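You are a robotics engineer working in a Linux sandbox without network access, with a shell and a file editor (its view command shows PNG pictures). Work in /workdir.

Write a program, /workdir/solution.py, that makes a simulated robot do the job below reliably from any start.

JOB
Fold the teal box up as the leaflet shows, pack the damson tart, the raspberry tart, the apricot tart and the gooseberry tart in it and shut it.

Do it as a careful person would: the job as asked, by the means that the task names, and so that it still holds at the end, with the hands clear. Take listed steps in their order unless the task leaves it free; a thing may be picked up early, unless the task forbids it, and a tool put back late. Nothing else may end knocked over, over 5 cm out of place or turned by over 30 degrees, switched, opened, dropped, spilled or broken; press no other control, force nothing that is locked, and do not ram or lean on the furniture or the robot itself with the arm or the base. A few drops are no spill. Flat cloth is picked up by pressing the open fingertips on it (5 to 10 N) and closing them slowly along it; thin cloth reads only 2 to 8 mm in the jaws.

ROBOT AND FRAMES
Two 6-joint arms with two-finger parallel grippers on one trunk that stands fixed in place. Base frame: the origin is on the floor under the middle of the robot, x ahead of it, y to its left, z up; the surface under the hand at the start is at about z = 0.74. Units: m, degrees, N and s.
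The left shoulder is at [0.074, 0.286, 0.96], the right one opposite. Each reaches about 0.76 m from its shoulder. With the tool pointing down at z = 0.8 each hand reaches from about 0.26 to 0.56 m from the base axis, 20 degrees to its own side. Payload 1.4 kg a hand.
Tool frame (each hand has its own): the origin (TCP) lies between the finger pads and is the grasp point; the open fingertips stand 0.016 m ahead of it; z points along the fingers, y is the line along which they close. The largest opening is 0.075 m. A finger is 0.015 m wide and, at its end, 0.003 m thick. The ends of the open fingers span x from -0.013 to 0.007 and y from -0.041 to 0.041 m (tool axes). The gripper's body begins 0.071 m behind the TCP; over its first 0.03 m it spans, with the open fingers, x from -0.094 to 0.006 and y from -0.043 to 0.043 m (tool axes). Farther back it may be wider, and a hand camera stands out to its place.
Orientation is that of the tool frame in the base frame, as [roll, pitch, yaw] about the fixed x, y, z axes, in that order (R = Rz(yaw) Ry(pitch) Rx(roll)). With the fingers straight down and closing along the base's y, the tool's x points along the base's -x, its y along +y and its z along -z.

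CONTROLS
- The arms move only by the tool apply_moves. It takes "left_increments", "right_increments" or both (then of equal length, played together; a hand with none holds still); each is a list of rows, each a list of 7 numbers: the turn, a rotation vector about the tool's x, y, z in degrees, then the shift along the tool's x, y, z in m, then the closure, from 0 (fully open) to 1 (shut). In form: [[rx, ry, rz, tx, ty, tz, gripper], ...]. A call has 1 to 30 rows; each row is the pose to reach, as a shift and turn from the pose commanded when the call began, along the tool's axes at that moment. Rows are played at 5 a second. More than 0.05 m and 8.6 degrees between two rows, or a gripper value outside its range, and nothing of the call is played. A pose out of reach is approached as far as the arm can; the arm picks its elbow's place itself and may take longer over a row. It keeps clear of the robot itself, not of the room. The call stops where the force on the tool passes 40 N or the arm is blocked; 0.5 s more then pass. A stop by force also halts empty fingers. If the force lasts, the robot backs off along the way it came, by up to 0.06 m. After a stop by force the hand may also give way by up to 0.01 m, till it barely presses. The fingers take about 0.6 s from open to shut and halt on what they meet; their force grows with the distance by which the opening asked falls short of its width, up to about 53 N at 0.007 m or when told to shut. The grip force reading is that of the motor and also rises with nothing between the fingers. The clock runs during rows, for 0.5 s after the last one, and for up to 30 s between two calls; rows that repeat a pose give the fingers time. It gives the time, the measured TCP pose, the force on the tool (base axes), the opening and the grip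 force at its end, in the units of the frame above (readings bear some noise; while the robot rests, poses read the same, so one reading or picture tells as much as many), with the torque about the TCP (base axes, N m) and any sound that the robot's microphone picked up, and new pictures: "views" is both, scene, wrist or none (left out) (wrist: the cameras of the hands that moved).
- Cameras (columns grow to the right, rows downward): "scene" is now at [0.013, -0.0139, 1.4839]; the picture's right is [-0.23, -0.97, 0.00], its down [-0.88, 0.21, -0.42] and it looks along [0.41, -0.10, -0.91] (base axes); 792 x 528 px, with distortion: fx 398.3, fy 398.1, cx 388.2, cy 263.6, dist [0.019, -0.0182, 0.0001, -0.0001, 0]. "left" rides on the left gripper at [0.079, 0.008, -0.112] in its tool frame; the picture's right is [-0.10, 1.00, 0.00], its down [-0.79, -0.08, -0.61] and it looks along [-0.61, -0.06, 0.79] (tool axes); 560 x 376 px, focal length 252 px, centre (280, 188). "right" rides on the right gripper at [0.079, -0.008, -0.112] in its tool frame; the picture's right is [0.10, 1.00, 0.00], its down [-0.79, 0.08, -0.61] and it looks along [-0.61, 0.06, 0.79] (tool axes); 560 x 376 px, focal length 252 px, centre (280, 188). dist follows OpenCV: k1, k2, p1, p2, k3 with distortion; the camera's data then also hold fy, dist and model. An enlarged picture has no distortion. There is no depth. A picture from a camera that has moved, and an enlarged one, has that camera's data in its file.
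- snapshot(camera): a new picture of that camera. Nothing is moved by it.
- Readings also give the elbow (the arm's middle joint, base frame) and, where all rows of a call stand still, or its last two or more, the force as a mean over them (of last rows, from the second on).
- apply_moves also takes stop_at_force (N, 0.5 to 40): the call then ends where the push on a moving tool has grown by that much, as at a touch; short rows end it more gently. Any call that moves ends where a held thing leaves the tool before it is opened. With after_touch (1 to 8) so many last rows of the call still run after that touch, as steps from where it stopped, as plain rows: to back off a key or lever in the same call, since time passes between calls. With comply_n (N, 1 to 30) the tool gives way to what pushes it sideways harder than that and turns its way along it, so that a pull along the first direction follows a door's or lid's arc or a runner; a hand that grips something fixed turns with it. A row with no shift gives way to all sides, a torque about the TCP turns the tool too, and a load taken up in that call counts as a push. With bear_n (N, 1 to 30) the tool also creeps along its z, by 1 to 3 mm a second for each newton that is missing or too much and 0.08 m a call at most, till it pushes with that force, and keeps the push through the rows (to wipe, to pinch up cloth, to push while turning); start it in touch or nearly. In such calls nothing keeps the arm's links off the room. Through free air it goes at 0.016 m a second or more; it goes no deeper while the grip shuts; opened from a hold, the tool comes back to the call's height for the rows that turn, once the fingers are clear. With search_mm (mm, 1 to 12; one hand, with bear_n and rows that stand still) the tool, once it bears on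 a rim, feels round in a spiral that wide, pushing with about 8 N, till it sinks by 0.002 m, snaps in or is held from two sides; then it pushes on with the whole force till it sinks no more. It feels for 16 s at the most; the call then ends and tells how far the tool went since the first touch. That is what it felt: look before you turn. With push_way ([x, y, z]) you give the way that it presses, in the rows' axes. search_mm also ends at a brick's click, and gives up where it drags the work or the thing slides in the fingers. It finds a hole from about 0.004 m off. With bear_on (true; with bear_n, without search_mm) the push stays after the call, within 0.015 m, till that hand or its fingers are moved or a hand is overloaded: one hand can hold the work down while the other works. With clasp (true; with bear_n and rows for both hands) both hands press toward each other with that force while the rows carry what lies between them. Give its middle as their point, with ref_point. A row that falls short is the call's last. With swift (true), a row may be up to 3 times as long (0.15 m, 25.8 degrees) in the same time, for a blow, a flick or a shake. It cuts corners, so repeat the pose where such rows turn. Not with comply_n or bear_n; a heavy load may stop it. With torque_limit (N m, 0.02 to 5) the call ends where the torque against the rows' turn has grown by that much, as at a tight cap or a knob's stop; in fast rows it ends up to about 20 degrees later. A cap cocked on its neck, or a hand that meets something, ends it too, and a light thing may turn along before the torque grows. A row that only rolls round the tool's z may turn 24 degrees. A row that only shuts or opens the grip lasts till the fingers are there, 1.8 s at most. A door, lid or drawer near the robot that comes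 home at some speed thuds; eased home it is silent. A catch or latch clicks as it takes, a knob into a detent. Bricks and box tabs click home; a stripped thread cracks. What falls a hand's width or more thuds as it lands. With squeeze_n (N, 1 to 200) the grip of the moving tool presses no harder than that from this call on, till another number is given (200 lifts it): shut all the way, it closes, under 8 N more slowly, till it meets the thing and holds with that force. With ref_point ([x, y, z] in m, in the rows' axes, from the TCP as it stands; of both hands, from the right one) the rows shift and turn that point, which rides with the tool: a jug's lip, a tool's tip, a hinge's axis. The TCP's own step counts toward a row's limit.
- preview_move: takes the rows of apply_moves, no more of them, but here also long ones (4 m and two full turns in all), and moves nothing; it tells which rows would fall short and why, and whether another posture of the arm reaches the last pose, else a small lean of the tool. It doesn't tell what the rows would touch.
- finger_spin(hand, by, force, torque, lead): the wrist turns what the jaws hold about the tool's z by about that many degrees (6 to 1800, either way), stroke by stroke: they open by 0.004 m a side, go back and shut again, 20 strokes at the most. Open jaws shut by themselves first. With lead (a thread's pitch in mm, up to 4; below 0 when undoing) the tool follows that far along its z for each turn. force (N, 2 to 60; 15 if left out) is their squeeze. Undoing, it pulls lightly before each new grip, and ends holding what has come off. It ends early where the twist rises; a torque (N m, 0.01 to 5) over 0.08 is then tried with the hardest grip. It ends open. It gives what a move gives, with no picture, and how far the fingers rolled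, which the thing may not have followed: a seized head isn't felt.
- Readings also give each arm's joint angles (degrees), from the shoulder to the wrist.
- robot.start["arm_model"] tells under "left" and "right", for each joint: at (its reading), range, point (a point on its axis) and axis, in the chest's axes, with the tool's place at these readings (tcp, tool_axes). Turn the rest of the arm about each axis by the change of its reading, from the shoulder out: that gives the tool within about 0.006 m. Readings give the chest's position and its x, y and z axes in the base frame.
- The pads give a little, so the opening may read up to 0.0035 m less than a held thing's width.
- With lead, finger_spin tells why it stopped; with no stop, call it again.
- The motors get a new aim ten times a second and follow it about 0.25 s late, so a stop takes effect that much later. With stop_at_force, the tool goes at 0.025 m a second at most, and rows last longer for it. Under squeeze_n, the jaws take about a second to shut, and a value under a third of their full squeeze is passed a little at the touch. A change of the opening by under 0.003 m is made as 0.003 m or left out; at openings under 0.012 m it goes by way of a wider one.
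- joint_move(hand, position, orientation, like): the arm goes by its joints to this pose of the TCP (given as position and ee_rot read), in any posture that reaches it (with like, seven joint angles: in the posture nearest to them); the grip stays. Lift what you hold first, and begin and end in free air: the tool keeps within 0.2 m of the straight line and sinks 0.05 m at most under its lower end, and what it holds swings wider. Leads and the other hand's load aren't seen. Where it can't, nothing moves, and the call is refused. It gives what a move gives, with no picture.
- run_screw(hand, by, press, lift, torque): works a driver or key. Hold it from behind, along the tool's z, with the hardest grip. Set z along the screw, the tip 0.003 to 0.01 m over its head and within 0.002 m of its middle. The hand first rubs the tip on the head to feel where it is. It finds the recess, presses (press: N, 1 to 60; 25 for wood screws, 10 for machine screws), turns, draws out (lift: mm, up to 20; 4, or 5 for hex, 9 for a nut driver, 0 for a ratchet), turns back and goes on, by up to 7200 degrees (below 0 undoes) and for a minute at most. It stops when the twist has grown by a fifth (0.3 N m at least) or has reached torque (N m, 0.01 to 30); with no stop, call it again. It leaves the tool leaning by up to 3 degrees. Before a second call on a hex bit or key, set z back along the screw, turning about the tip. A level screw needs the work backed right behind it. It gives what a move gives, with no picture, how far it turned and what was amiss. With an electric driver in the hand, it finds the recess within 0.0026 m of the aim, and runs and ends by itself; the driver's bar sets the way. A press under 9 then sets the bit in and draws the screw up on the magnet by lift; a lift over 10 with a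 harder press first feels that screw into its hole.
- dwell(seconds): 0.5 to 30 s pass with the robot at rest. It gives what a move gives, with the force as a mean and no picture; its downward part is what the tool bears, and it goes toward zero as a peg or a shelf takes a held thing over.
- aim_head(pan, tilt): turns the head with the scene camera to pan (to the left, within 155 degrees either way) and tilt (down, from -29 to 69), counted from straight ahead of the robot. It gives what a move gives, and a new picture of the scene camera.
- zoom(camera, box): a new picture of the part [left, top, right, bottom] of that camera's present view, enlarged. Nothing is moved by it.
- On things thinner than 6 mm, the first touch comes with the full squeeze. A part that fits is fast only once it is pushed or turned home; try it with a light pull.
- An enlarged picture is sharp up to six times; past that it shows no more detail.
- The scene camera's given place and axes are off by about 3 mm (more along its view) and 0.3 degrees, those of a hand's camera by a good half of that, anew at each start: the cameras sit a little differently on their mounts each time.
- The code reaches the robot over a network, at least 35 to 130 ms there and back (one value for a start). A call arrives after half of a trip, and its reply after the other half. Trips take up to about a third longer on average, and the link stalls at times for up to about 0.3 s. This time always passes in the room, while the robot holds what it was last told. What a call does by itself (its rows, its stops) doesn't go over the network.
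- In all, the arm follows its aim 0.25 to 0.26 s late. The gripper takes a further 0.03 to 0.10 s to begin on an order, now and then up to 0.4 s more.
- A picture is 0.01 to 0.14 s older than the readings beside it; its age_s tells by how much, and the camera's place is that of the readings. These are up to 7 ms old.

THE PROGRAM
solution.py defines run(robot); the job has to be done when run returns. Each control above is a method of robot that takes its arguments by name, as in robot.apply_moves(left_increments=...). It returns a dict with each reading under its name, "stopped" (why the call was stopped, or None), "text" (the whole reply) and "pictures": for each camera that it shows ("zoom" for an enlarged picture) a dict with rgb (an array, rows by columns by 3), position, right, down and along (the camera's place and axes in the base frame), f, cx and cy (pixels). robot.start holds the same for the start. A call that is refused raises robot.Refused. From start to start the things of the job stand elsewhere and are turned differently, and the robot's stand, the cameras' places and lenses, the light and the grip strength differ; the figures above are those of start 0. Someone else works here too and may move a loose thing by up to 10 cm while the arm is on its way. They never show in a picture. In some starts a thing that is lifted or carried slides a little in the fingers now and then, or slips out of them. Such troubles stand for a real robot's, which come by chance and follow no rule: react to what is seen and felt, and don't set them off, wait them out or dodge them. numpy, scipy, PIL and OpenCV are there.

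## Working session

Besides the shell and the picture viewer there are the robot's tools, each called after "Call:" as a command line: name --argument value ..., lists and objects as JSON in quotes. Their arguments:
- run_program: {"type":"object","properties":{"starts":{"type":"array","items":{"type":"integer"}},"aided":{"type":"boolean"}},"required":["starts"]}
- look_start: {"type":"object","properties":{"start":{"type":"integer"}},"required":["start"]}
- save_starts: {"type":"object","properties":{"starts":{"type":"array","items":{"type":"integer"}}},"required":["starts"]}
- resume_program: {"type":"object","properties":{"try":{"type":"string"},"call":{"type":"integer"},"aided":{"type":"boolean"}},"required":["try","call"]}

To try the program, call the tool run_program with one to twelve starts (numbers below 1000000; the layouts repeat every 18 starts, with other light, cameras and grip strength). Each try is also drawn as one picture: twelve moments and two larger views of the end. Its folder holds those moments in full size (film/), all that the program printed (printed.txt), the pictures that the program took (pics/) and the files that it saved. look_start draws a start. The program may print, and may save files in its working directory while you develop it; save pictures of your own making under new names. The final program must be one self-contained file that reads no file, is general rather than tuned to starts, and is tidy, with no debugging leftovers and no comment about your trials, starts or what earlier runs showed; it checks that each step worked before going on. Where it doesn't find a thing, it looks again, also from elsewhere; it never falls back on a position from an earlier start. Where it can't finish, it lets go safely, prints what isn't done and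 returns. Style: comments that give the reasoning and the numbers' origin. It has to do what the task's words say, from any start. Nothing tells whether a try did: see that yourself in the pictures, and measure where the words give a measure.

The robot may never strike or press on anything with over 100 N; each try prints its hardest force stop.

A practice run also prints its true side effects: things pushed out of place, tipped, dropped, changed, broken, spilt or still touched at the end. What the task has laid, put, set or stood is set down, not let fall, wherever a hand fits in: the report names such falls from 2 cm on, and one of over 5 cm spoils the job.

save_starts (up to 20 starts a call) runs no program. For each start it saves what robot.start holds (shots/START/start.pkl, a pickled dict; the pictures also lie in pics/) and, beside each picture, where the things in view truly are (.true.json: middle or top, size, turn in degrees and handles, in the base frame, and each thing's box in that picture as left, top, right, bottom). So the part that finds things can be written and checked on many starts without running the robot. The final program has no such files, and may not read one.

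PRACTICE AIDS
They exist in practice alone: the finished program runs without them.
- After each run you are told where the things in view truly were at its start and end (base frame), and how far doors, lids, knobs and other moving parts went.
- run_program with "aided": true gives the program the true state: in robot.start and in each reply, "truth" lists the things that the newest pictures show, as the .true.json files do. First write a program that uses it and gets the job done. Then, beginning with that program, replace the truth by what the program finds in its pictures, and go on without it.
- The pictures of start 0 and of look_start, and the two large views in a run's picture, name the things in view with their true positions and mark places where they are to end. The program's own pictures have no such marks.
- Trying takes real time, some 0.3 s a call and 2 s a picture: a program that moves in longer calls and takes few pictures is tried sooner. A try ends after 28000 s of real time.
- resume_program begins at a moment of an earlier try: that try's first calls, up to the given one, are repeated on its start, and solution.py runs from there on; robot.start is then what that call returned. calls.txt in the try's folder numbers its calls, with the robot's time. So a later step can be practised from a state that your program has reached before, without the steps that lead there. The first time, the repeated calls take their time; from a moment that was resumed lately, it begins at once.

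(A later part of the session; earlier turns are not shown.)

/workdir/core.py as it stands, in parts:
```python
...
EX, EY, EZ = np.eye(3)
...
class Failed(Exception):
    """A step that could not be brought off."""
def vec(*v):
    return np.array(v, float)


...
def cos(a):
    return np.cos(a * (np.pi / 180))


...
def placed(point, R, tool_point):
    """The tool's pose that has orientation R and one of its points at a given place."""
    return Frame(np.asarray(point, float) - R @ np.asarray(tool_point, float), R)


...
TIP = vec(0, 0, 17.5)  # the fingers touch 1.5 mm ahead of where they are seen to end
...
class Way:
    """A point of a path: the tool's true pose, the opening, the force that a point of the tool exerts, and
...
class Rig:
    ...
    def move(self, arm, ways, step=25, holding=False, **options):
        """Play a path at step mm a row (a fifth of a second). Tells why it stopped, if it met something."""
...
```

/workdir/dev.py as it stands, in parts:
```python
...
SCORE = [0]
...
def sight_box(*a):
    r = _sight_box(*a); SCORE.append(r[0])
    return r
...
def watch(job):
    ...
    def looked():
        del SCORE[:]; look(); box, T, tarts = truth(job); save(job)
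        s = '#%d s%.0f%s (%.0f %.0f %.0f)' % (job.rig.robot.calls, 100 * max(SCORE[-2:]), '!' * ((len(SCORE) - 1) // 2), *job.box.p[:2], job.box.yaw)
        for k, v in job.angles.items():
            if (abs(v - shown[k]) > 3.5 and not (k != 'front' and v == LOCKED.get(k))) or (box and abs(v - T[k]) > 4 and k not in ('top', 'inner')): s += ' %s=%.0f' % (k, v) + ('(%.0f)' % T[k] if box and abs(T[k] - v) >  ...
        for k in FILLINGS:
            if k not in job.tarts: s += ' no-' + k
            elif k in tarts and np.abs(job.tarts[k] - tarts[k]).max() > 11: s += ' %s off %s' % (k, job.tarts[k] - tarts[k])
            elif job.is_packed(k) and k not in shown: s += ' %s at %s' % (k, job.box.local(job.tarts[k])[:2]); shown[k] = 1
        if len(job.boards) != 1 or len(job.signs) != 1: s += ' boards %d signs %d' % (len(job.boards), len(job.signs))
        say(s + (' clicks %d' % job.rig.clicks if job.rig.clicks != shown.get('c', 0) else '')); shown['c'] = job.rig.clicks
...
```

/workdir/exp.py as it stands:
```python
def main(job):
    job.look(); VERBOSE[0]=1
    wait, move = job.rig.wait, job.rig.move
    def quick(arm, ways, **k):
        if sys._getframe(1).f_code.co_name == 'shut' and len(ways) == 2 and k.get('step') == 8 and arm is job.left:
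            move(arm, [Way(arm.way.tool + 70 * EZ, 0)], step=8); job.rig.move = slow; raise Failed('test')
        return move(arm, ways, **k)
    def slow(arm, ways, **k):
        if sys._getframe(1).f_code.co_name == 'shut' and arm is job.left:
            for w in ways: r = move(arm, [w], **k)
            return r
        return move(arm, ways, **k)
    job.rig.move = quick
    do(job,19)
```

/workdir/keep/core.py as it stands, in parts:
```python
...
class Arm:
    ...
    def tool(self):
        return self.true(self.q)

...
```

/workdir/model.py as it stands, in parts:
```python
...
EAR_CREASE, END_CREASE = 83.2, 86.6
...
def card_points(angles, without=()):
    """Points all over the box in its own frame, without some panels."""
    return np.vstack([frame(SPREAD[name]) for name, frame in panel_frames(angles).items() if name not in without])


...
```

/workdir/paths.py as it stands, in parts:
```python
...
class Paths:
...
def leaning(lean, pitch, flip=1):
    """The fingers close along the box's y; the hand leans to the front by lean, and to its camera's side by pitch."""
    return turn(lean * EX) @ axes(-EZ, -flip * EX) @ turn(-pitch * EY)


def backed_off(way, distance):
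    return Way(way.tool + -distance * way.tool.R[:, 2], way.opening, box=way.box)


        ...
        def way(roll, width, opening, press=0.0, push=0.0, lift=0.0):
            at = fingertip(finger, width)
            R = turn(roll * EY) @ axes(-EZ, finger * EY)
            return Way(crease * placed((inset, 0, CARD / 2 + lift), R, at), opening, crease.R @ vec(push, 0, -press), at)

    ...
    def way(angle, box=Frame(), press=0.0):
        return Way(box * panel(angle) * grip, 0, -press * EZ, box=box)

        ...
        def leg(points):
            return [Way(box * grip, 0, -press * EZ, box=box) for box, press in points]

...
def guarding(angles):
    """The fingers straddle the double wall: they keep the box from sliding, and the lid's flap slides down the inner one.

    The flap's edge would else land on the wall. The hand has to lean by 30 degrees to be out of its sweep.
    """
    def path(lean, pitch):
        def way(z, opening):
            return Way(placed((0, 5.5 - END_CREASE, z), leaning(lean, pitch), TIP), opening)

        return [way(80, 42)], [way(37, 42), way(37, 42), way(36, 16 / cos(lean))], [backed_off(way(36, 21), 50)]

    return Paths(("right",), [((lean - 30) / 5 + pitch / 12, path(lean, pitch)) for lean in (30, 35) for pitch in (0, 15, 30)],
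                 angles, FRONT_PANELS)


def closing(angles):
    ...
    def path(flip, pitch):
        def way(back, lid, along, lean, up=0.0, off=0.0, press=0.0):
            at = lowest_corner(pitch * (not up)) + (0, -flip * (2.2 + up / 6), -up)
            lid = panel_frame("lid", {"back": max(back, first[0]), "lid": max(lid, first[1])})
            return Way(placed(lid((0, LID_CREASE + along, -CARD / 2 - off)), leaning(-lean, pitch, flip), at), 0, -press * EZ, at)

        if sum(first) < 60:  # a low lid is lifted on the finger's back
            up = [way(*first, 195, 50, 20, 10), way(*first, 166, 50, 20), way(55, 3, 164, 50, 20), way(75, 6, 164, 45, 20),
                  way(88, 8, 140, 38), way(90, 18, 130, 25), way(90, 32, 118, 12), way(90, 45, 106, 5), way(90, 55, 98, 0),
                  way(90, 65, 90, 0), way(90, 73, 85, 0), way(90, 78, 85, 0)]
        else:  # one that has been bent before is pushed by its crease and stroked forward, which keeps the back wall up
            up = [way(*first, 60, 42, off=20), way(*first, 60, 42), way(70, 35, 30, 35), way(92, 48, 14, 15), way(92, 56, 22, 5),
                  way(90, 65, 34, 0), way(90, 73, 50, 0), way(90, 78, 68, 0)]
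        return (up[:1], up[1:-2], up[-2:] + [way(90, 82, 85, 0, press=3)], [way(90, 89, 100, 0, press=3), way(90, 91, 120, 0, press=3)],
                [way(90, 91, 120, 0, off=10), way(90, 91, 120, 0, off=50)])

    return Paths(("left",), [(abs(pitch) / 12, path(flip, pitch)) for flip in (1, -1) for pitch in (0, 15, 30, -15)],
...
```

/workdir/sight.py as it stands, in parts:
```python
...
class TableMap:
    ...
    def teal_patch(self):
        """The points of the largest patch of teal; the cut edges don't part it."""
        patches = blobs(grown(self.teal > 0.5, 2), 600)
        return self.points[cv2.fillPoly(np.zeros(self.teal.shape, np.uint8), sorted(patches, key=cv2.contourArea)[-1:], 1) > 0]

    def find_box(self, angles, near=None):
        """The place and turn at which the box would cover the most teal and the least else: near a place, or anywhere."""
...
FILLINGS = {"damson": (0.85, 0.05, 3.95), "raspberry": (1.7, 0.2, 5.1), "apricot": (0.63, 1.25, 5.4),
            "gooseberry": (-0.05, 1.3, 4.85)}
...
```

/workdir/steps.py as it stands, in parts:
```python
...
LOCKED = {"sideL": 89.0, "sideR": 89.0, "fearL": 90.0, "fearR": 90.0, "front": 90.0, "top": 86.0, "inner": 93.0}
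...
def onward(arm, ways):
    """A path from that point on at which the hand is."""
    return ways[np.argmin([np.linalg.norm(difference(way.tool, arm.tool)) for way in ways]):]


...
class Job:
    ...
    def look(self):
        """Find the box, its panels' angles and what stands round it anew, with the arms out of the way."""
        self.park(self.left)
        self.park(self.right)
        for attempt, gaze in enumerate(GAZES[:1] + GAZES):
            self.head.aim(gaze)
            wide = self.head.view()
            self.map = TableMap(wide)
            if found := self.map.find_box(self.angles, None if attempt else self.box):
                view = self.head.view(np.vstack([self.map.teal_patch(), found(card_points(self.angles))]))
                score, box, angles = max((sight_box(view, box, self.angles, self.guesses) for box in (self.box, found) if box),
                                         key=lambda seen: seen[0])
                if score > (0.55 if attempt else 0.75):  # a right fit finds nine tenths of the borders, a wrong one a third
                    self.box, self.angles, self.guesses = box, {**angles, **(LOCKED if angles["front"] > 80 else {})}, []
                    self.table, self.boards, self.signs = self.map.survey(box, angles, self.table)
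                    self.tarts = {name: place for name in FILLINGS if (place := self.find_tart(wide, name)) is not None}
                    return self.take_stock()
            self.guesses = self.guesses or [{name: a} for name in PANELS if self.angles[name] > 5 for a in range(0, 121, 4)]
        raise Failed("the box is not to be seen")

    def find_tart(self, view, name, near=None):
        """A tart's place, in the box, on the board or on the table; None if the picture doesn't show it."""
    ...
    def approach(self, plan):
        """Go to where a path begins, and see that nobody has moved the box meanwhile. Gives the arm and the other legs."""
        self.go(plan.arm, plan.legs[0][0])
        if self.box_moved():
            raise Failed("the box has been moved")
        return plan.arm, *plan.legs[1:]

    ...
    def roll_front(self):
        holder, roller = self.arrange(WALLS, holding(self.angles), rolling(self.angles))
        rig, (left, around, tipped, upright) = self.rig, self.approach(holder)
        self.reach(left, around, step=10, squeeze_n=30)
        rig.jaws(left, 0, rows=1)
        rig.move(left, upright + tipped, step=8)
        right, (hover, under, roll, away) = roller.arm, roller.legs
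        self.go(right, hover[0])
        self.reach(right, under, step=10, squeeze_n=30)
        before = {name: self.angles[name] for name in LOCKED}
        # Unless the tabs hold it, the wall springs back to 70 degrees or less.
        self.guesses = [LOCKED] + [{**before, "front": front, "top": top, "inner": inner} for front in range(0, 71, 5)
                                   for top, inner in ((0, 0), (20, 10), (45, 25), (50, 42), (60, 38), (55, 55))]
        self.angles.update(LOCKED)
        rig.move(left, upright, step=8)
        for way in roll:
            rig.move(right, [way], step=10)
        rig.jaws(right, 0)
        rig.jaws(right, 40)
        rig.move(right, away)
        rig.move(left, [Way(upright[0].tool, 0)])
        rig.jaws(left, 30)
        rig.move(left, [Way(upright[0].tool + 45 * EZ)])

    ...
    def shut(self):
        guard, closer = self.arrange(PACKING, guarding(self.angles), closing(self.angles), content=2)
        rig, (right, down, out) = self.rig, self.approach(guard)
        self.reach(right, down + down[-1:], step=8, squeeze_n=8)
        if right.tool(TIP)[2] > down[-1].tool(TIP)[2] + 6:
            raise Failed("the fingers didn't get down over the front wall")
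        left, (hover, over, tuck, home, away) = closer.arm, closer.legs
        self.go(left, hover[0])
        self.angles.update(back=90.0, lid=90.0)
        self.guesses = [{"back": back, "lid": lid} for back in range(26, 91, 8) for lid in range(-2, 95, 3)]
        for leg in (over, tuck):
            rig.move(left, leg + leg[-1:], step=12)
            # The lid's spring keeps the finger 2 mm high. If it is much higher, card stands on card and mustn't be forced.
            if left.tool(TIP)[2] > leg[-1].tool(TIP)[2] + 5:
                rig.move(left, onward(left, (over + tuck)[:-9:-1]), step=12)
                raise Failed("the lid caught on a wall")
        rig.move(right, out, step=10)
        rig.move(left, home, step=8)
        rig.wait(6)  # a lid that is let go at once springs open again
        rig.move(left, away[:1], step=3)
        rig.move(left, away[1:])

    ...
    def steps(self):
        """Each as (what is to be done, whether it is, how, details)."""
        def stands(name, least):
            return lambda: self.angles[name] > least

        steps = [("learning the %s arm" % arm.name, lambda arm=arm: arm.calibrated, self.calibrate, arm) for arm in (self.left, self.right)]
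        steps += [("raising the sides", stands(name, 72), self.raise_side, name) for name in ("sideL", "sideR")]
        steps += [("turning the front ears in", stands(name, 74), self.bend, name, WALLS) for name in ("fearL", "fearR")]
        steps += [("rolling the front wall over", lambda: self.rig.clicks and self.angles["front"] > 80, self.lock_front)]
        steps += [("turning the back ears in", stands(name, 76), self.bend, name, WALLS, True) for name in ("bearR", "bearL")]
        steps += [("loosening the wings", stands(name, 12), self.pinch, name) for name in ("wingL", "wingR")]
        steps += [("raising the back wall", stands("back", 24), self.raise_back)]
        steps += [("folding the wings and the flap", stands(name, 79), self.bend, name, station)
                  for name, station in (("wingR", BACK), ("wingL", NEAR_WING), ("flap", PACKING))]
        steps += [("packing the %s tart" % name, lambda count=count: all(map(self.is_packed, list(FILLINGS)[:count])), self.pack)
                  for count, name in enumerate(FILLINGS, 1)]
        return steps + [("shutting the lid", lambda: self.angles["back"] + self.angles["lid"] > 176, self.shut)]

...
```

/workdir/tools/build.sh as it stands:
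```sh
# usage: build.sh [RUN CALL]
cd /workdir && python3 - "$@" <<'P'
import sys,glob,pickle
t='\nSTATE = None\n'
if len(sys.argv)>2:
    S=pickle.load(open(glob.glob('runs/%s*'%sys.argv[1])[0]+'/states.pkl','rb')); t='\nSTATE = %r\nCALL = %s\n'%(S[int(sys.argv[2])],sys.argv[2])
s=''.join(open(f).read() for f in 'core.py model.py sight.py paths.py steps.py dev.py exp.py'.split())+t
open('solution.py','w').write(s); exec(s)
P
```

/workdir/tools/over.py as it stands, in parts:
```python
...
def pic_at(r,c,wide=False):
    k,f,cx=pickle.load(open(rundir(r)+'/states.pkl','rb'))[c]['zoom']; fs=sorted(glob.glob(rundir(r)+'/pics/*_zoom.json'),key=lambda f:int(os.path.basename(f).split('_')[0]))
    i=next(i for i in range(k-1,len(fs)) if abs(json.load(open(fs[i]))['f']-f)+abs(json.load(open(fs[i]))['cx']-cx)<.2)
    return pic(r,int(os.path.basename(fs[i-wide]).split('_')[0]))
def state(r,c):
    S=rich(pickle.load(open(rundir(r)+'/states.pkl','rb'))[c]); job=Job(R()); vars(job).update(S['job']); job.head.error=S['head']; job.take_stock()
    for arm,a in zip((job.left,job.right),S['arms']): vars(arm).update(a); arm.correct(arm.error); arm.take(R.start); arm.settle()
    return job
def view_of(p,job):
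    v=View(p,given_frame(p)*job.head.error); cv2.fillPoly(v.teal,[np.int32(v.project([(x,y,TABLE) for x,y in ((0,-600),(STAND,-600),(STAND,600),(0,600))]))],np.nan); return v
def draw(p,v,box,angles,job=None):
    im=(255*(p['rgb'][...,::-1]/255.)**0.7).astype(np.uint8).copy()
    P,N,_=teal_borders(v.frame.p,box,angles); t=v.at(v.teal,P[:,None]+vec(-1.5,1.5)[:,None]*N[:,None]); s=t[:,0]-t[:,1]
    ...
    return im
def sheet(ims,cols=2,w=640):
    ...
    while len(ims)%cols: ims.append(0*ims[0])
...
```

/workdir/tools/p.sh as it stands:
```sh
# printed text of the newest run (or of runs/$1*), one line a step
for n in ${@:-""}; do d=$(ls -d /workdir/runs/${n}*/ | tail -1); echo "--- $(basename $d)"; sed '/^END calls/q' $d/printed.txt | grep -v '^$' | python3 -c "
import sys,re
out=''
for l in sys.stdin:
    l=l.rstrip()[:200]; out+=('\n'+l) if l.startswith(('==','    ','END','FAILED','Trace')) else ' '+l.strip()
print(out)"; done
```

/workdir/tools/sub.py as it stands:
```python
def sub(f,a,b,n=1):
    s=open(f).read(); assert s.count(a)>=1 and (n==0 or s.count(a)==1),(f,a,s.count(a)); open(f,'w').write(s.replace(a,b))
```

View /workdir/runs/070_start25/film.png

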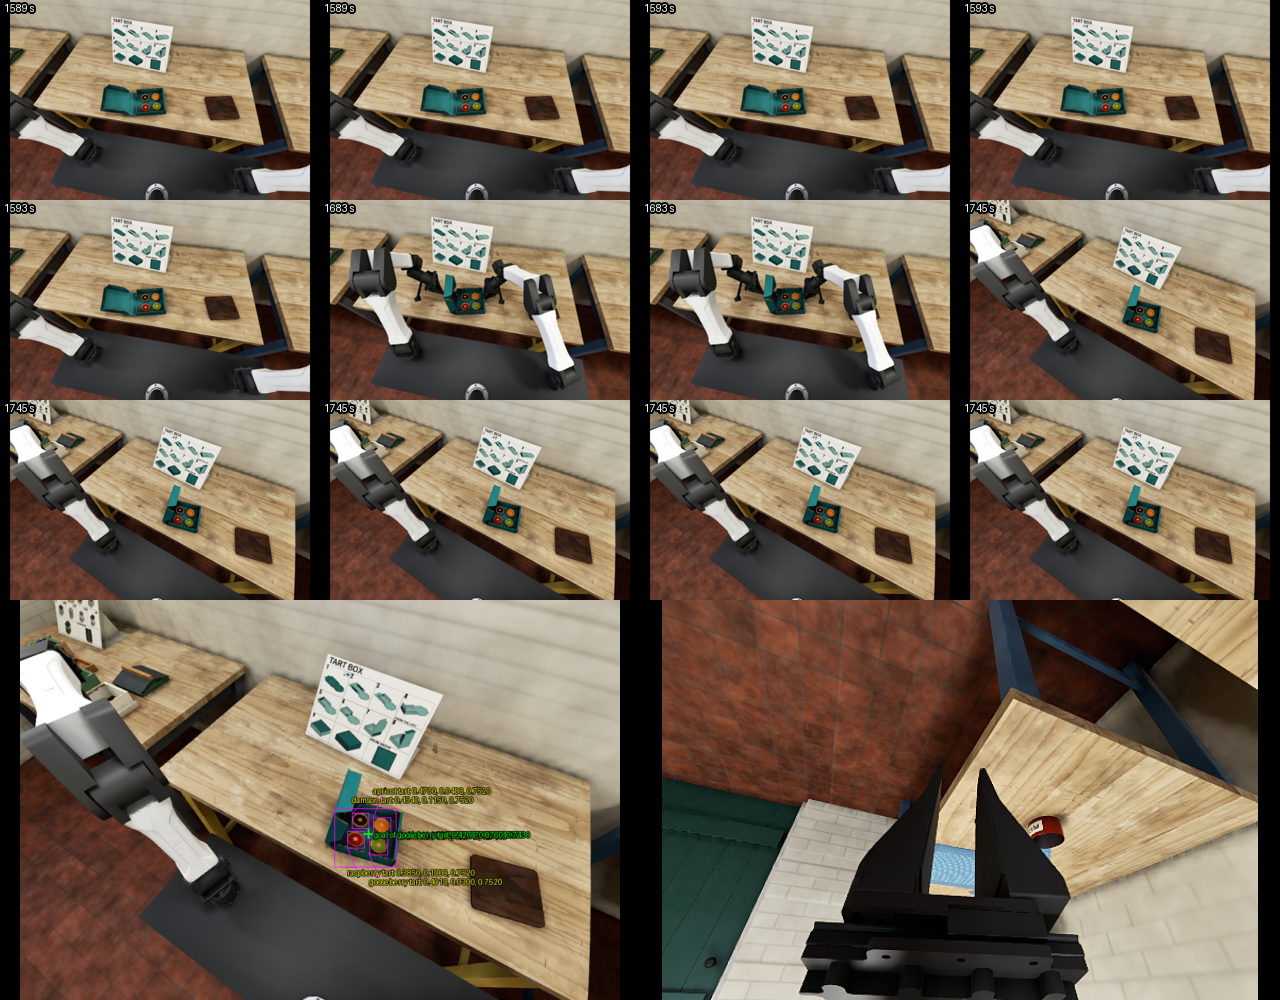

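```bash
cd /workdir
python3 - <<'E'
exec(open('tools/sub.py').read())
sub('paths.py','''        def way(back, lid, along, lean, up=0.0, off=0.0, press=0.0):''','''        def way(back, lid, along, lean, up=0.0, off=0.0, press=0.0, push=0.0):''')
sub('paths.py','''leaning(-lean, pitch, flip), at), 0, -press * EZ, at)

        if sum''','''leaning(-lean, pitch, flip), at), 0, (0, -push, -press), at)

        if sum''')
sub('paths.py','''                  way(90, 65, 90, 0), way(90, 73, 85, 0), way(90, 78, 85, 0)]
        else:  # one that has been bent before is pushed by its crease and stroked forward, which keeps the back wall up
            up = [way(*first, 60, 42, off=20), way(*first, 60, 42), way(70, 35, 30, 35), way(92, 48, 14, 15), way(92, 56, 22, 5),
                  way(90, 65, 34, 0), way(90, 73, 50, 0), way(90, 78, 68, 0)]
        return (up[:1], up[1:-2], up[-2:] + [way(90, 82, 85, 0, press=3)], [way(90, 89, 100, 0, press=3), way(90, 91, 120, 0, press=3)],
                [way(90, 91, 120, 0, off=10), way(90, 91, 120, 0, off=50)])
''','''                  way(90, 65, 90, 0)]
            along, push = 85, 0
        else:  # one that has been bent before is pushed near its crease, or the wings would come down on the ears
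            up = [way(*first, 40, 42, off=20), way(*first, 40, 42), way(70, 45, 40, 30, push=1), way(90, 56, 40, 10, push=2),
                  way(90, 65, 42, 0, push=2)]
            along, push = 45, 2
        return (up[:1], up[1:], [way(90, lid, along, 0, press=press, push=push) for lid, press in ((73, 0), (78, 0), (82, 3))],
                [way(90, 89, along + 15, 0, press=3), way(90, 91, along + 30, 0, press=3)],
                [way(90, 91, along + 30, 0, off=off) for off in (10, 50)])
''')
sub('steps.py','''            # The lid's spring keeps the finger 2 mm high. If it is much higher, card stands on card and mustn't be forced.
            if left.tool(TIP)[2] > leg[-1].tool(TIP)[2] + 5:''','''            # The lid's spring keeps the finger 1 mm high. If it is much higher, card stands on card and mustn't be forced.
            if left.tool(TIP)[2] > leg[-1].tool(TIP)[2] + 4:''')
sub('steps.py','''onward(left, (over + tuck)[:-9:-1])''','''onward(left, (over + tuck)[:-7:-1])''')
sub('steps.py','''        self.guesses = [{"back": back, "lid": lid} for back in range(26, 91, 8) for lid in range(-2, 95, 3)]''',
'''        self.guesses = [{"back": back, "lid": lid} for back in (50, *range(26, 91, 8)) for lid in (50, *range(-2, 95, 3))]''')
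sub('steps.py','''lambda: self.angles["back"] + self.angles["lid"] > 176, self.shut)]''','''lambda: self.angles["back"] + self.angles["lid"] > 176 and not self.tarts, self.shut)]''')
sub('steps.py','''        self.guesses = [LOCKED] + [{**before, "front": front, "top": top, "inner": inner} for front in range(0, 71, 5)
                                   for top, inner in ((0, 0), (20, 10), (45, 25), (50, 42), (60, 38), (55, 55))]''',
'''        self.guesses = [{**before, "front": front, "top": top, "inner": inner} for front in range(70, -1, -5)
                        for top, inner in ((60, 38), (55, 55), (50, 42), (45, 25), (20, 10), (0, 0))] + [LOCKED]''')
sub('steps.py','''            if found := self.map.find_box(self.angles, None if attempt else self.box):
                view = self.head.view(np.vstack([self.map.teal_patch(), found(card_points(self.angles))]))
                score, box, angles = max((sight_box(view, box, self.angles, self.guesses) for box in (self.box, found) if box),
                                         key=lambda seen: seen[0])''','''            # The box is sought in the shape that it should have, and in that of the first guess at another.
            shapes = [{**self.angles, **guess} for guess in [{}] + self.guesses[:1]]
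            if all(found := [self.map.find_box(shape, None if attempt else self.box) for shape in shapes]):
                view = self.head.view(np.vstack([self.map.teal_patch(), found[0](card_points(self.angles))]))
                score, box, angles = max((sight_box(view, box, self.angles, self.guesses) for box in (self.box, *found) if box),
                                         key=lambda seen: seen[0])''')
E
sed -i 's/job.look(); VERBOSE\[0\]=1/job.look()/; s/job.rig.move = slow; raise/job.rig.move = slow; raise/; s/            for w in ways: r = move(arm, \[w\], \*\*k)/            VERBOSE[0]=1\n            for w in ways: r = move(arm, [w], **k)\n            VERBOSE[0]=0/' exp.py; sh tools/build.sh 065 698
```

```text
(no output)
```

Call:
resume_program --try "065_start25" --call 698 --aided true

```text
start 25: the program ran to its end; ended at 1996 s after 191 calls; force stops 0; side effects: none; picture: runs/071_start25/film.png
truly, at the start (base frame, m): teal box middle [0.488, 0.114, 0.741], turned -16.0 degrees; damson tart middle [0.429, -0.376, 0.761], turned 12.0 degrees; teal box inside top [0.489, 0.116, 0.743], turned -16.0 degrees; raspberry tart middle [0.511, -0.358, 0.761], turned 35.0 degrees; apricot tart middle [0.41, -0.288, 0.761], turned 58.0 degrees; gooseberry tart middle [0.492, -0.27, 0.761], turned 81.0 degrees; teal box left front ear middle [0.356, 0.035, 0.741], turned to -0.0 degrees (shut 90.0, open 0.0); teal box left side middle [0.387, 0.143, 0.741], turned to 0.0 degrees (shut 90.0, open 0.0); teal box wall top middle [0.45, -0.019, 0.741], turned to -0.0 degrees (shut 90.0, open 0.0); teal box front wall middle [0.458, 0.008, 0.741], turned to -0.0 degrees (shut 90.0, open 0.0); teal box inner wall middle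 [0.443, -0.045, 0.741], turned to 0.0 degrees (shut 90.0, open 0.0); teal box left back ear middle [0.417, 0.249, 0.741], turned to 0.0 degrees (shut 90.0, open 0.0); teal box right front ear middle [0.559, -0.023, 0.741], turned to -0.0 degrees (shut 90.0, open 0.0); teal box back wall middle [0.518, 0.221, 0.741], turned to -0.0 degrees (shut 90.0, open 0.0); teal box right side middle [0.59, 0.085, 0.741], turned to 0.0 degrees (shut 90.0, open 0.0); cooling board middle [0.46, -0.323, 0.746], turned 12.0 degrees
truly, at the end (base frame, m): teal box middle [0.428, 0.116, 0.741], turned 11.0 degrees; damson tart middle [0.456, 0.158, 0.752], turned 9.0 degrees; teal box inside top [0.427, 0.118, 0.743], turned 11.0 degrees; raspberry tart middle [0.386, 0.144, 0.752], turned 51.0 degrees; apricot tart middle [0.469, 0.091, 0.752], turned 40.0 degrees; gooseberry tart middle [0.4, 0.075, 0.752], turned -178.0 degrees
truly, parts that move: teal box left front ear turns from 90 (shut) to 0 (open) degrees: -0 at the start, -0 to 89.6 on the way, 89.6 at the end; teal box left side turns from 90 (shut) to 0 (open) degrees: 0 at the start, 0 to 89.8 on the way, 89.7 at the end; teal box wall top turns from 90 (shut) to 0 (open) degrees: -0 at the start, -0 to 84.2 on the way, 84.2 at the end; teal box front wall turns from 90 (shut) to 0 (open) degrees: -0 at the start, -0 to 89.5 on the way, 89.4 at the end; teal box inner wall turns from 90 (shut) to 0 (open) degrees: 0 at the start, 0 to 94.9 on the way, 94.9 at the end; teal box left back ear turns from 90 (shut) to 0 (open) degrees: 0 at the start, 0 to 90 on the way, 87.1 at the end; teal box right front ear turns from 90 (shut) to 0 (open) degrees: -0 at the start, -0 to -0 on the way, -0 at the end; teal box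 back wall turns from 90 (shut) to 0 (open) degrees: -0 at the start, -0 to 90.5 on the way, 50.6 at the end



















































































































































































































































































































































































































































































































































































































































































































































































































































































































































































































































































































































































































































































































































































































































































































































































































































































































































































































































































































































































































































































































































































































































































































































































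
























































































































































#889 s58! (423 117 11) bearL=80
FAILED shutting the lid
```

```bash
cd /workdir && sh tools/p.sh | cut -c1-230 | head -50
```

```text
--- 071_start25
 #704 s90 (412 121 15) front=90 back=26 flap=87 bearR=83 wingR=87 bearL=86 wingL=86 damson at [35.2 32.8] raspberry at [-34.9  33.3] apricot at [ 36.2 -34.4] gooseberry at [-34.1 -36.6] clicks 2
== shutting the lid shut r7 l8 shutting the lid: test #728 s67! (420 129 11) back=46 lid=43 shut r7 l8
    slow:l at [ -0.1 124.   76.9] e [-0.1  2.   0.5] F [ 4.  1. -1.] o0.0 g11 top=84 inner=95 flap=87
    slow:l at [-0.4 86.4 85.1] e [-0.4 -1.2  1.3] F [ 4.  1. -2.] o0.0 g11 back=67 lid=48 bearR=88 bearL=88
    slow:l at [-0.3 49.1 75.5] e [-0.3 -5.2  2. ] F [-7.  3.  0.] o0.0 g11 back=88 lid=58 bearR=89 bearL=90
    slow:l at [-0.8 44.1 70.9] e [-0.8 -5.1  1.9] F [-4.  4.  0.] o0.0 g12 back=90 lid=63
    slow:l at [-0.8 44.  70.9] e [-0.8 -5.2  1.9] F [-4.  3.  1.] o0.0 g11
    slow:l at [-0.9 40.8 66.7] e [-0.9 -3.3  2.2] F [-3.  3.  3.] o0.0 g11 lid=68
    slow:l at [-1.2 39.6 64.6] e [-1.2 -3.3  3.9] F [-2.  3.  7.] o0.0 g12 lid=70 flap=91
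    slow:l at [-1.6 39.7 63.6] e [-1.6 -2.6  5.9] F [-1.  4. 14.] o0.0 g11
    slow:l at [-1.7 39.7 63.6] e [-1.7 -2.5  5.9] F [-2.  5. 14.] o0.0 g11
    slow:l at [-1.4 39.8 64.4] e [-1.4 -3.1  3.7] F [-2.  4.  7.] o0.0 g11
    slow:l at [-1.1 39.5 65.5] e [-1.1 -4.5  1. ] F [-4.  3.  0.] o0.0 g12
    slow:l at [-0.4 42.8 68.5] e [-0.4 -6.4 -0.5] F [ 1.  0. -1.] o0.0 g11 lid=68 flap=87
    slow:l at [-0.3 48.  74.9] e [-0.3 -6.3  1.4] F [ 6. -2. -0.] o0.0 g11 back=85 lid=64
    slow:l at [-0.8 85.1 84.5] e [-0.8 -2.5  0.6] F [ 5.  0. -1.] o0.0 g11 back=65 lid=52 bearR=88 bearL=88 shutting the lid: the lid caught on a wall #761 s90! (421 127 11) back=50 shut r7 l8
    slow:l at [ -0.1 115.9  77.4] e [-0.1 -0.2 -1.2] F [ 3.  1. -1.] o0.0 g10 top=84 inner=95 flap=87 bearL=87
    slow:l at [-1.  85.2 84.2] e [-1.  -2.4  0.3] F [-0.  1. -1.] o0.0 g10 back=69 lid=48 bearR=88 bearL=88
    slow:l at [-0.3 49.  75.6] e [-0.3 -5.2  2.1] F [-4.  2. -0.] o0.0 g10 back=88 lid=58 bearR=89 bearL=89
    slow:l at [-0.2 44.3 71.1] e [-0.2 -4.9  2.1] F [ 6. -3.  0.] o0.0 g10 back=90 lid=62
    slow:l at [-0.5 43.7 70.2] e [-0.5 -5.5  1.2] F [-1.  1.  0.] o0.0 g10 lid=64
    slow:l at [-0.6 40.  67.4] e [-0.6 -4.   2.9] F [-3.  4.  2.] o0.0 g10 lid=67
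    slow:l at [-1.  39.1 64.7] e [-1.  -3.8  4. ] F [-1.  3.  5.] o0.0 g10 lid=70 flap=91
    slow:l at [-1.  39.3 63.8] e [-1.  -3.   6.1] F [-2.  2. 13.] o0.0 g10
    slow:l at [-1.1 39.3 63.8] e [-1.1 -3.   6.1] F [-0.  1. 12.] o0.0 g10
    slow:l at [-0.7 39.7 65.5] e [-0.7 -4.3  1. ] F [ 1. -1.  3.] o0.0 g10
    slow:l at [-0.1 43.5 70.1] e [-0.1 -5.7  1. ] F [ 3. -1. -3.] o0.0 g10 back=89 lid=66 flap=87
    slow:l at [-0.7 48.9 75. ] e [-0.7 -5.4  1.5] F [ 5. -2.  1.] o0.0 g10 back=85 lid=63
    slow:l at [-0.3 85.3 84.8] e [-0.3 -2.3  1. ] F [ 3. -1. -1.] o0.0 g10 back=65 lid=51 bearR=88 bearL=88 shutting the lid: the lid caught on a wall #793 s90! (422 124 11) shut r7 l8
    slow:l at [  0.6 115.7  78.1] e [ 0.6 -0.  -0.7] F [ 4.  1. -2.] o0.0 g11 top=84 inner=95 flap=87 wingR=88 bearL=87
    slow:l at [-0.6 85.9 84.6] e [-0.6 -1.7  0.7] F [-3.  0. -2.] o0.0 g11 back=68 lid=49 bearR=88
    slow:l at [-0.7 48.6 75. ] e [-0.7 -5.7  1.5] F [ 8. -2. -1.] o0.0 g11 back=89 lid=58 bearR=90 bearL=90
    slow:l at [-0.9 44.3 69.2] e [-0.9 -4.8  0.2] F [-5.  3.  1.] o0.0 g11 back=90 lid=64
    slow:l at [-0.9 44.2 69.2] e [-0.9 -4.9  0.2] F [-4.  3.  1.] o0.0 g11
    slow:l at [-1.2 41.1 66.8] e [-1.2 -2.9  2.3] F [-4.  4.  3.] o0.0 g10 lid=68
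    slow:l at [-1.2 40.2 64.6] e [-1.2 -2.7  3.8] F [-2.  3.  6.] o0.0 g11 lid=70 flap=92
    slow:l at [-1.6 40.5 63.5] e [-1.6 -1.8  5.9] F [ 3.  1. 16.] o0.0 g11
    slow:l at [-1.7 40.4 63.5] e [-1.7 -1.9  5.9] F [ 3.  1. 15.] o0.0 g11
    slow:l at [-1.1 40.4 65.4] e [-1.1 -3.6  0.9] F [-1.  3.  1.] o0.0 g11
    slow:l at [-0.4 42.7 68.6] e [-0.4 -6.4 -0.4] F [ 4. -2. -0.] o0.0 g11 lid=67 flap=87
    slow:l at [-1.1 48.2 74.8] e [-1.1 -6.1  1.3] F [ 5. -2. -0.] o0.0 g11 back=86 lid=63
    slow:l at [-0.4 86.  85.6] e [-0.4 -1.6  1.7] F [-2. -0. -1.] o0.0 g10 back=65 lid=52 bearR=88 bearL=88 shutting the lid: the lid caught on a wall #825 s82! (422 122 11) shut r7 l8
    slow:l at [  0.5 116.   78.2] e [ 0.5  0.3 -0.6] F [ 6.  1. -2.] o0.0 g11 top=84 inner=95 flap=87 wingR=88 bearL=87
    slow:l at [-0.3 84.4 83.6] e [-0.3 -3.2 -0.3] F [-4. -0. -0.] o0.0 g12 back=69 lid=48 bearR=88 bearL=88
    slow:l at [-1.  48.7 76.1] e [-1.  -5.6  2.6] F [-4.  2.  0.] o0.0 g11 back=88 lid=58 bearR=89 bearL=90
    slow:l at [-1.4 43.4 70.1] e [-1.4 -5.7  1.1] F [-6.  4.  1.] o0.0 g12 back=90 lid=64
    slow:l at [-1.3 43.3 70.2] e [-1.3 -5.9  1.2] F [-4.  2.  1.] o0.0 g11
    slow:l at [-1.3 40.6 66.9] e [-1.3 -3.4  2.4] F [-3.  4.  3.] o0.0 g11 lid=67
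    slow:l at [-1.8 39.7 64.6] e [-1.8 -3.2  3.9] F [0. 2. 7.] o0.0 g11 lid=70 flap=90
```

```bash
cd /workdir
python3 - <<'E'
exec(open('tools/sub.py').read())
sub('paths.py','''    The flap's edge would else land on the wall. The hand has to lean by 30 degrees to be out of its sweep.
    """
    def path(lean, pitch):
        def way(z, opening):
            return Way(placed((0, 5.5 - END_CREASE, z), leaning(lean, pitch), TIP), opening)

        return [way(80, 42)], [way(37, 42), way(37, 42), way(36, 16 / cos(lean))], [backed_off(way(36, 21), 50)]
''','''    The flap's edge would else land on the wall. The hand leans by 30 degrees to be out of the lid's sweep,
    and stands up once that has passed, since the edge would jam on so flat a ramp.
    """
    def path(lean, pitch):
        def way(z, opening, lean=lean):
            return Way(placed((0, 5.5 - END_CREASE, z), leaning(lean, pitch), TIP), opening)

        return ([way(80, 42)], [way(37, 42), way(37, 42), way(36, 18.5)], [way(36, 18.5, 19)], [backed_off(way(36, 18.5, 22), 50)])
''')
sub('paths.py','''                  way(90, 65, 90, 0)]''','''                  way(90, 69, 88, 0)]''')
sub('paths.py','''way(90, 65, 42, 0, push=2)]''','''way(90, 69, 42, 0, push=2)]''')
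sub('paths.py','''((73, 0), (78, 0), (82, 3))''','''((78, 0), (82, 3))''')
sub('steps.py','''(right, down, out) = self.rig, self.approach(guard)''','''(right, down, upright, out) = self.rig, self.approach(guard)''')
sub('steps.py','''                rig.move(left, onward(left, (over + tuck)[:-7:-1]), step=12)
                raise Failed("the lid caught on a wall")
''','''                rig.move(right, down[-1:], step=10)
                rig.move(left, onward(left, (over + tuck)[:-6:-1]), step=12)
                raise Failed("the lid caught on a wall")
            rig.move(right, upright, step=6)
''')
sub('dev.py',"100 * max(SCORE[-2:]), '!' * ((len(SCORE) - 1) // 2)","100 * max(SCORE), '!' * ((len(SCORE) - 1) // 3)")
E
sed -i 's/    do(job,19)/    w,d,a=job.steps()[19]; job.until(w,d,a,tries=2)/' exp.py; sh tools/build.sh 065 698
```

```text
(no output)
```

Call:
resume_program --try "065_start25" --call 698 --aided true

```text
start 25: the program ran to its end; ended at 1731 s after 62 calls; force stops 0; side effects: none; picture: runs/072_start25/film.png
truly, at the start (base frame, m): teal box middle [0.488, 0.114, 0.741], turned -16.0 degrees; damson tart middle [0.429, -0.376, 0.761], turned 12.0 degrees; teal box inside top [0.489, 0.116, 0.743], turned -16.0 degrees; raspberry tart middle [0.511, -0.358, 0.761], turned 35.0 degrees; apricot tart middle [0.41, -0.288, 0.761], turned 58.0 degrees; gooseberry tart middle [0.492, -0.27, 0.761], turned 81.0 degrees; teal box left front ear middle [0.356, 0.035, 0.741], turned to -0.0 degrees (shut 90.0, open 0.0); teal box left side middle [0.387, 0.143, 0.741], turned to 0.0 degrees (shut 90.0, open 0.0); teal box wall top middle [0.45, -0.019, 0.741], turned to -0.0 degrees (shut 90.0, open 0.0);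 teal box front wall middle [0.458, 0.008, 0.741], turned to -0.0 degrees (shut 90.0, open 0.0); teal box inner wall middle [0.443, -0.045, 0.741], turned to 0.0 degrees (shut 90.0, open 0.0); teal box left back ear middle [0.417, 0.249, 0.741], turned to 0.0 degrees (shut 90.0, open 0.0); teal box right front ear middle [0.559, -0.023, 0.741], turned to -0.0 degrees (shut 90.0, open 0.0); teal box back wall middle [0.518, 0.221, 0.741], turned to -0.0 degrees (shut 90.0, open 0.0); teal box right side middle [0.59, 0.085, 0.741], turned to 0.0 degrees (shut 90.0, open 0.0); cooling board middle [0.46, -0.323, 0.746], turned 12.0 degrees
truly, at the end (base frame, m): teal box middle [0.419, 0.115, 0.741], turned 13.0 degrees
truly, parts that move: teal box left front ear turns from 90 (shut) to 0 (open) degrees: -0 at the start, -0 to 89.6 on the way, 89.6 at the end; teal box left side turns from 90 (shut) to 0 (open) degrees: 0 at the start, 0 to 89.8 on the way, 89.7 at the end; teal box wall top turns from 90 (shut) to 0 (open) degrees: -0 at the start, -0 to 84.2 on the way, 84.2 at the end; teal box front wall turns from 90 (shut) to 0 (open) degrees: -0 at the start, -0 to 89.5 on the way, 89.4 at the end; teal box inner wall turns from 90 (shut) to 0 (open) degrees: 0 at the start, 0 to 94.9 on the way, 94.9 at the end; teal box left back ear turns from 90 (shut) to 0 (open) degrees: 0 at the start, 0 to 90 on the way, 89.4 at the end; teal box right front ear turns from 90 (shut) to 0 (open) degrees: -0 at the start, -0 to -0 on the way, -0 at the end; teal box back wall turns from 90 (shut) to 0 (open) degrees: -0 at the start, -0 to 90.5 on the way, 86.8 at the end

















































































































































































































































































































































































































































































































































































































































































































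





















































































































































































































































































































































































































































































































































































































































































































































































































































































































































































































































































































































































































































































































































































































































































































































































































































































































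#760 s94 (415 116 13) back=87 lid=87 damson off [-190.5 -611.4   -3. ] no-raspberry no-apricot gooseberry off [-179.5 -381.6   -3. ]
FAILED shutting the lid
```

```bash
cd /workdir && sh tools/p.sh | cut -c1-230 | head -30
```

```text
--- 072_start25
 #704 s90 (412 121 15) front=90 back=26 flap=87 bearR=83 wingR=87 bearL=86 wingL=86 damson at [35.2 32.8] raspberry at [-34.9  33.3] apricot at [ 36.2 -34.4] gooseberry at [-34.1 -36.6] clicks 2 shut r7 l8 shutting the lid: test #
    slow:l at [ -0.4 125.5  73.8] e [-0.4  0.8 -1. ] F [ 1.  1. -1.] o0.0 g11 top=84 inner=95 flap=87
    slow:l at [-0.5 86.1 84.5] e [-0.5 -1.5  0.6] F [ 5. -1. -3.] o0.0 g10 back=68 lid=49 bearR=88 bearL=88
    slow:l at [-0.8 49.3 76. ] e [-0.8 -5.   2.5] F [-3.  3.  1.] o0.0 g11 back=87 lid=59 bearR=89 bearL=89
    slow:l at [-1.1 42.6 68.9] e [-1.1 -5.3  2.5] F [-6.  4.  2.] o0.0 g11 back=90 lid=65
    slow:l at [-1.  42.6 69.1] e [-1.  -5.4  2.7] F [-4.  2.  1.] o0.0 g11
    slow:l at [-1.4 39.7 64.5] e [-1.4 -3.2  3.8] F [-4.  4.  5.] o0.0 g11 lid=71 flap=100
    slow:l at [-1.1 38.5 59.6] e [-1.1 -3.8  2. ] F [1. 2. 7.] o0.0 g11 lid=77 flap=104
    slow:l at [-1.1 38.5 59.7] e [-1.1 -3.8  2.1] F [0. 1. 6.] o0.0 g11
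    slow:l at [-1.1 31.7 51.4] e [-1.1  5.  -1. ] F [-3.  4.  1.] o0.0 g11 lid=88 flap=92
    slow:l at [-1.  15.8 48.8] e [-1.   4.2 -1.3] F [-4.  4.  1.] o0.0 g11 lid=90 flap=90
    slow:l at [ 0.6 13.4 58.9] e [ 0.6  2.  -1.2] F [ 0. -1. -2.] o0.0 g11 back=87 lid=86 bearL=86
    slow:l at [ 0.1 12.6 98.9] e [ 0.1  1.9 -1.2] F [ 4. -3. -2.] o0.0 g11 #760 s94 (415 116 13) back=87 lid=87 damson off [-190.5 -611.4   -3. ] no-raspberry no-apricot gooseberry off [-179.5 -381.6   -3. ]
FAILED shutting the lid
END calls 760 real 303s
```

```bash
cd /workdir && cat tools/over.py; cat > /tmp/t.py <<'E'
import os,sys; os.environ['LIB']='1'; sys.argv=['x','072']
exec(open('tools/over.py').read())
E
ls runs/072*/pics | tail -5
```

```text
# usage: over.py RUN call[w] ...   draws the state of that call on the picture -> /tmp/a.png
exec(open('/workdir/tools/env.py').read())
def rundir(r): return sorted(glob.glob('/workdir/runs/%s*'%r))[-1]
def pic(r,n):
    f=glob.glob(rundir(r)+'/pics/%03d_*.png'%n)[0]; d=json.load(open(f[:-4]+'.json')); d['rgb']=cv2.imread(f)[...,::-1].copy(); return d
def pic_at(r,c,wide=False):
    k,f,cx=pickle.load(open(rundir(r)+'/states.pkl','rb'))[c]['zoom']; fs=sorted(glob.glob(rundir(r)+'/pics/*_zoom.json'),key=lambda f:int(os.path.basename(f).split('_')[0]))
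    i=next(i for i in range(k-1,len(fs)) if abs(json.load(open(fs[i]))['f']-f)+abs(json.load(open(fs[i]))['cx']-cx)<.2)
    return pic(r,int(os.path.basename(fs[i-wide]).split('_')[0]))
def state(r,c):
    S=rich(pickle.load(open(rundir(r)+'/states.pkl','rb'))[c]); job=Job(R()); vars(job).update(S['job']); job.head.error=S['head']; job.take_stock()
    for arm,a in zip((job.left,job.right),S['arms']): vars(arm).update(a); arm.correct(arm.error); arm.take(R.start); arm.settle()
    return job
def view_of(p,job):
    v=View(p,given_frame(p)*job.head.error); cv2.fillPoly(v.teal,[np.int32(v.project([(x,y,TABLE) for x,y in ((0,-600),(STAND,-600),(STAND,600),(0,600))]))],np.nan); return v
def draw(p,v,box,angles,job=None):
    im=(255*(p['rgb'][...,::-1]/255.)**0.7).astype(np.uint8).copy()
    P,N,_=teal_borders(v.frame.p,box,angles); t=v.at(v.teal,P[:,None]+vec(-1.5,1.5)[:,None]*N[:,None]); s=t[:,0]-t[:,1]
    for q,k in zip(v.project(P),s): cv2.circle(im,tuple(np.int32(q*4)),4,(0,255,255) if k>.5 else (0,0,255),-1,shift=2)
    for o in (job.boards+job.signs) if job else (): cv2.polylines(im,[np.int32(v.project(o))],True,(255,0,255))
    return im
def sheet(ims,cols=2,w=640):
    ims=[cv2.resize(i,(w,w*2//3),interpolation=cv2.INTER_AREA) for i in ims]; cols=min(cols,len(ims))
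    while len(ims)%cols: ims.append(0*ims[0])
    cv2.imwrite('/tmp/a.png',np.vstack([np.hstack(ims[i:i+cols]) for i in range(0,len(ims),cols)]))
if 'LIB' not in globals():
    ims=[]
    for a in sys.argv[2:]:
        c=int(a.rstrip('w')); job=state(sys.argv[1],c); p=pic_at(sys.argv[1],c,a[-1]=='w'); ims.append(draw(p,view_of(p,job),job.box,job.angles,job))
    sheet(ims)
805_zoom.png
832_zoom.json
832_zoom.png
833_zoom.json
833_zoom.png
```

```bash
cd /workdir && cat > /tmp/t.py <<'E'
LIB=1
exec(open('tools/over.py').read())
for c in (704,760):
    job=state('072',c); p=pic_at('072',c,True); v=view_of(p,job); print(job.table)
    for n in FILLINGS:
        pl,s=find_tart(v,n,vec(430,0,752),480,2.0); pl2,s2=find_tart(v,n,pl,12,.7); print(n,pl2.round(),round(s,2),round(s2,2))
q=pic_at('072',760)
sheet([draw(p,v,job.box,job.angles,job),draw(q,view_of(q,job),job.box,job.angles,job)])
E
python3 /tmp/t.py
```

```text
[array([ 243., -470.,  740.]), array([760., 740., 740.])]
damson [432. 161. 752.] 0.67 0.66
raspberry [365. 143. 752.] 0.58 0.59
apricot [450.  97. 752.] 0.83 0.82
gooseberry [383.  76. 752.] 0.71 0.71
[array([ 243., -470.,  740.]), array([760., 740., 740.])]
damson [ 251. -447.  752.] 0.42 0.42
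raspberry [ 255. -125.  752.] 0.05 0.05
apricot [ 211. -304.  752.] 0.32 0.32
gooseberry [ 213. -305.  752.] 0.47 0.47
```

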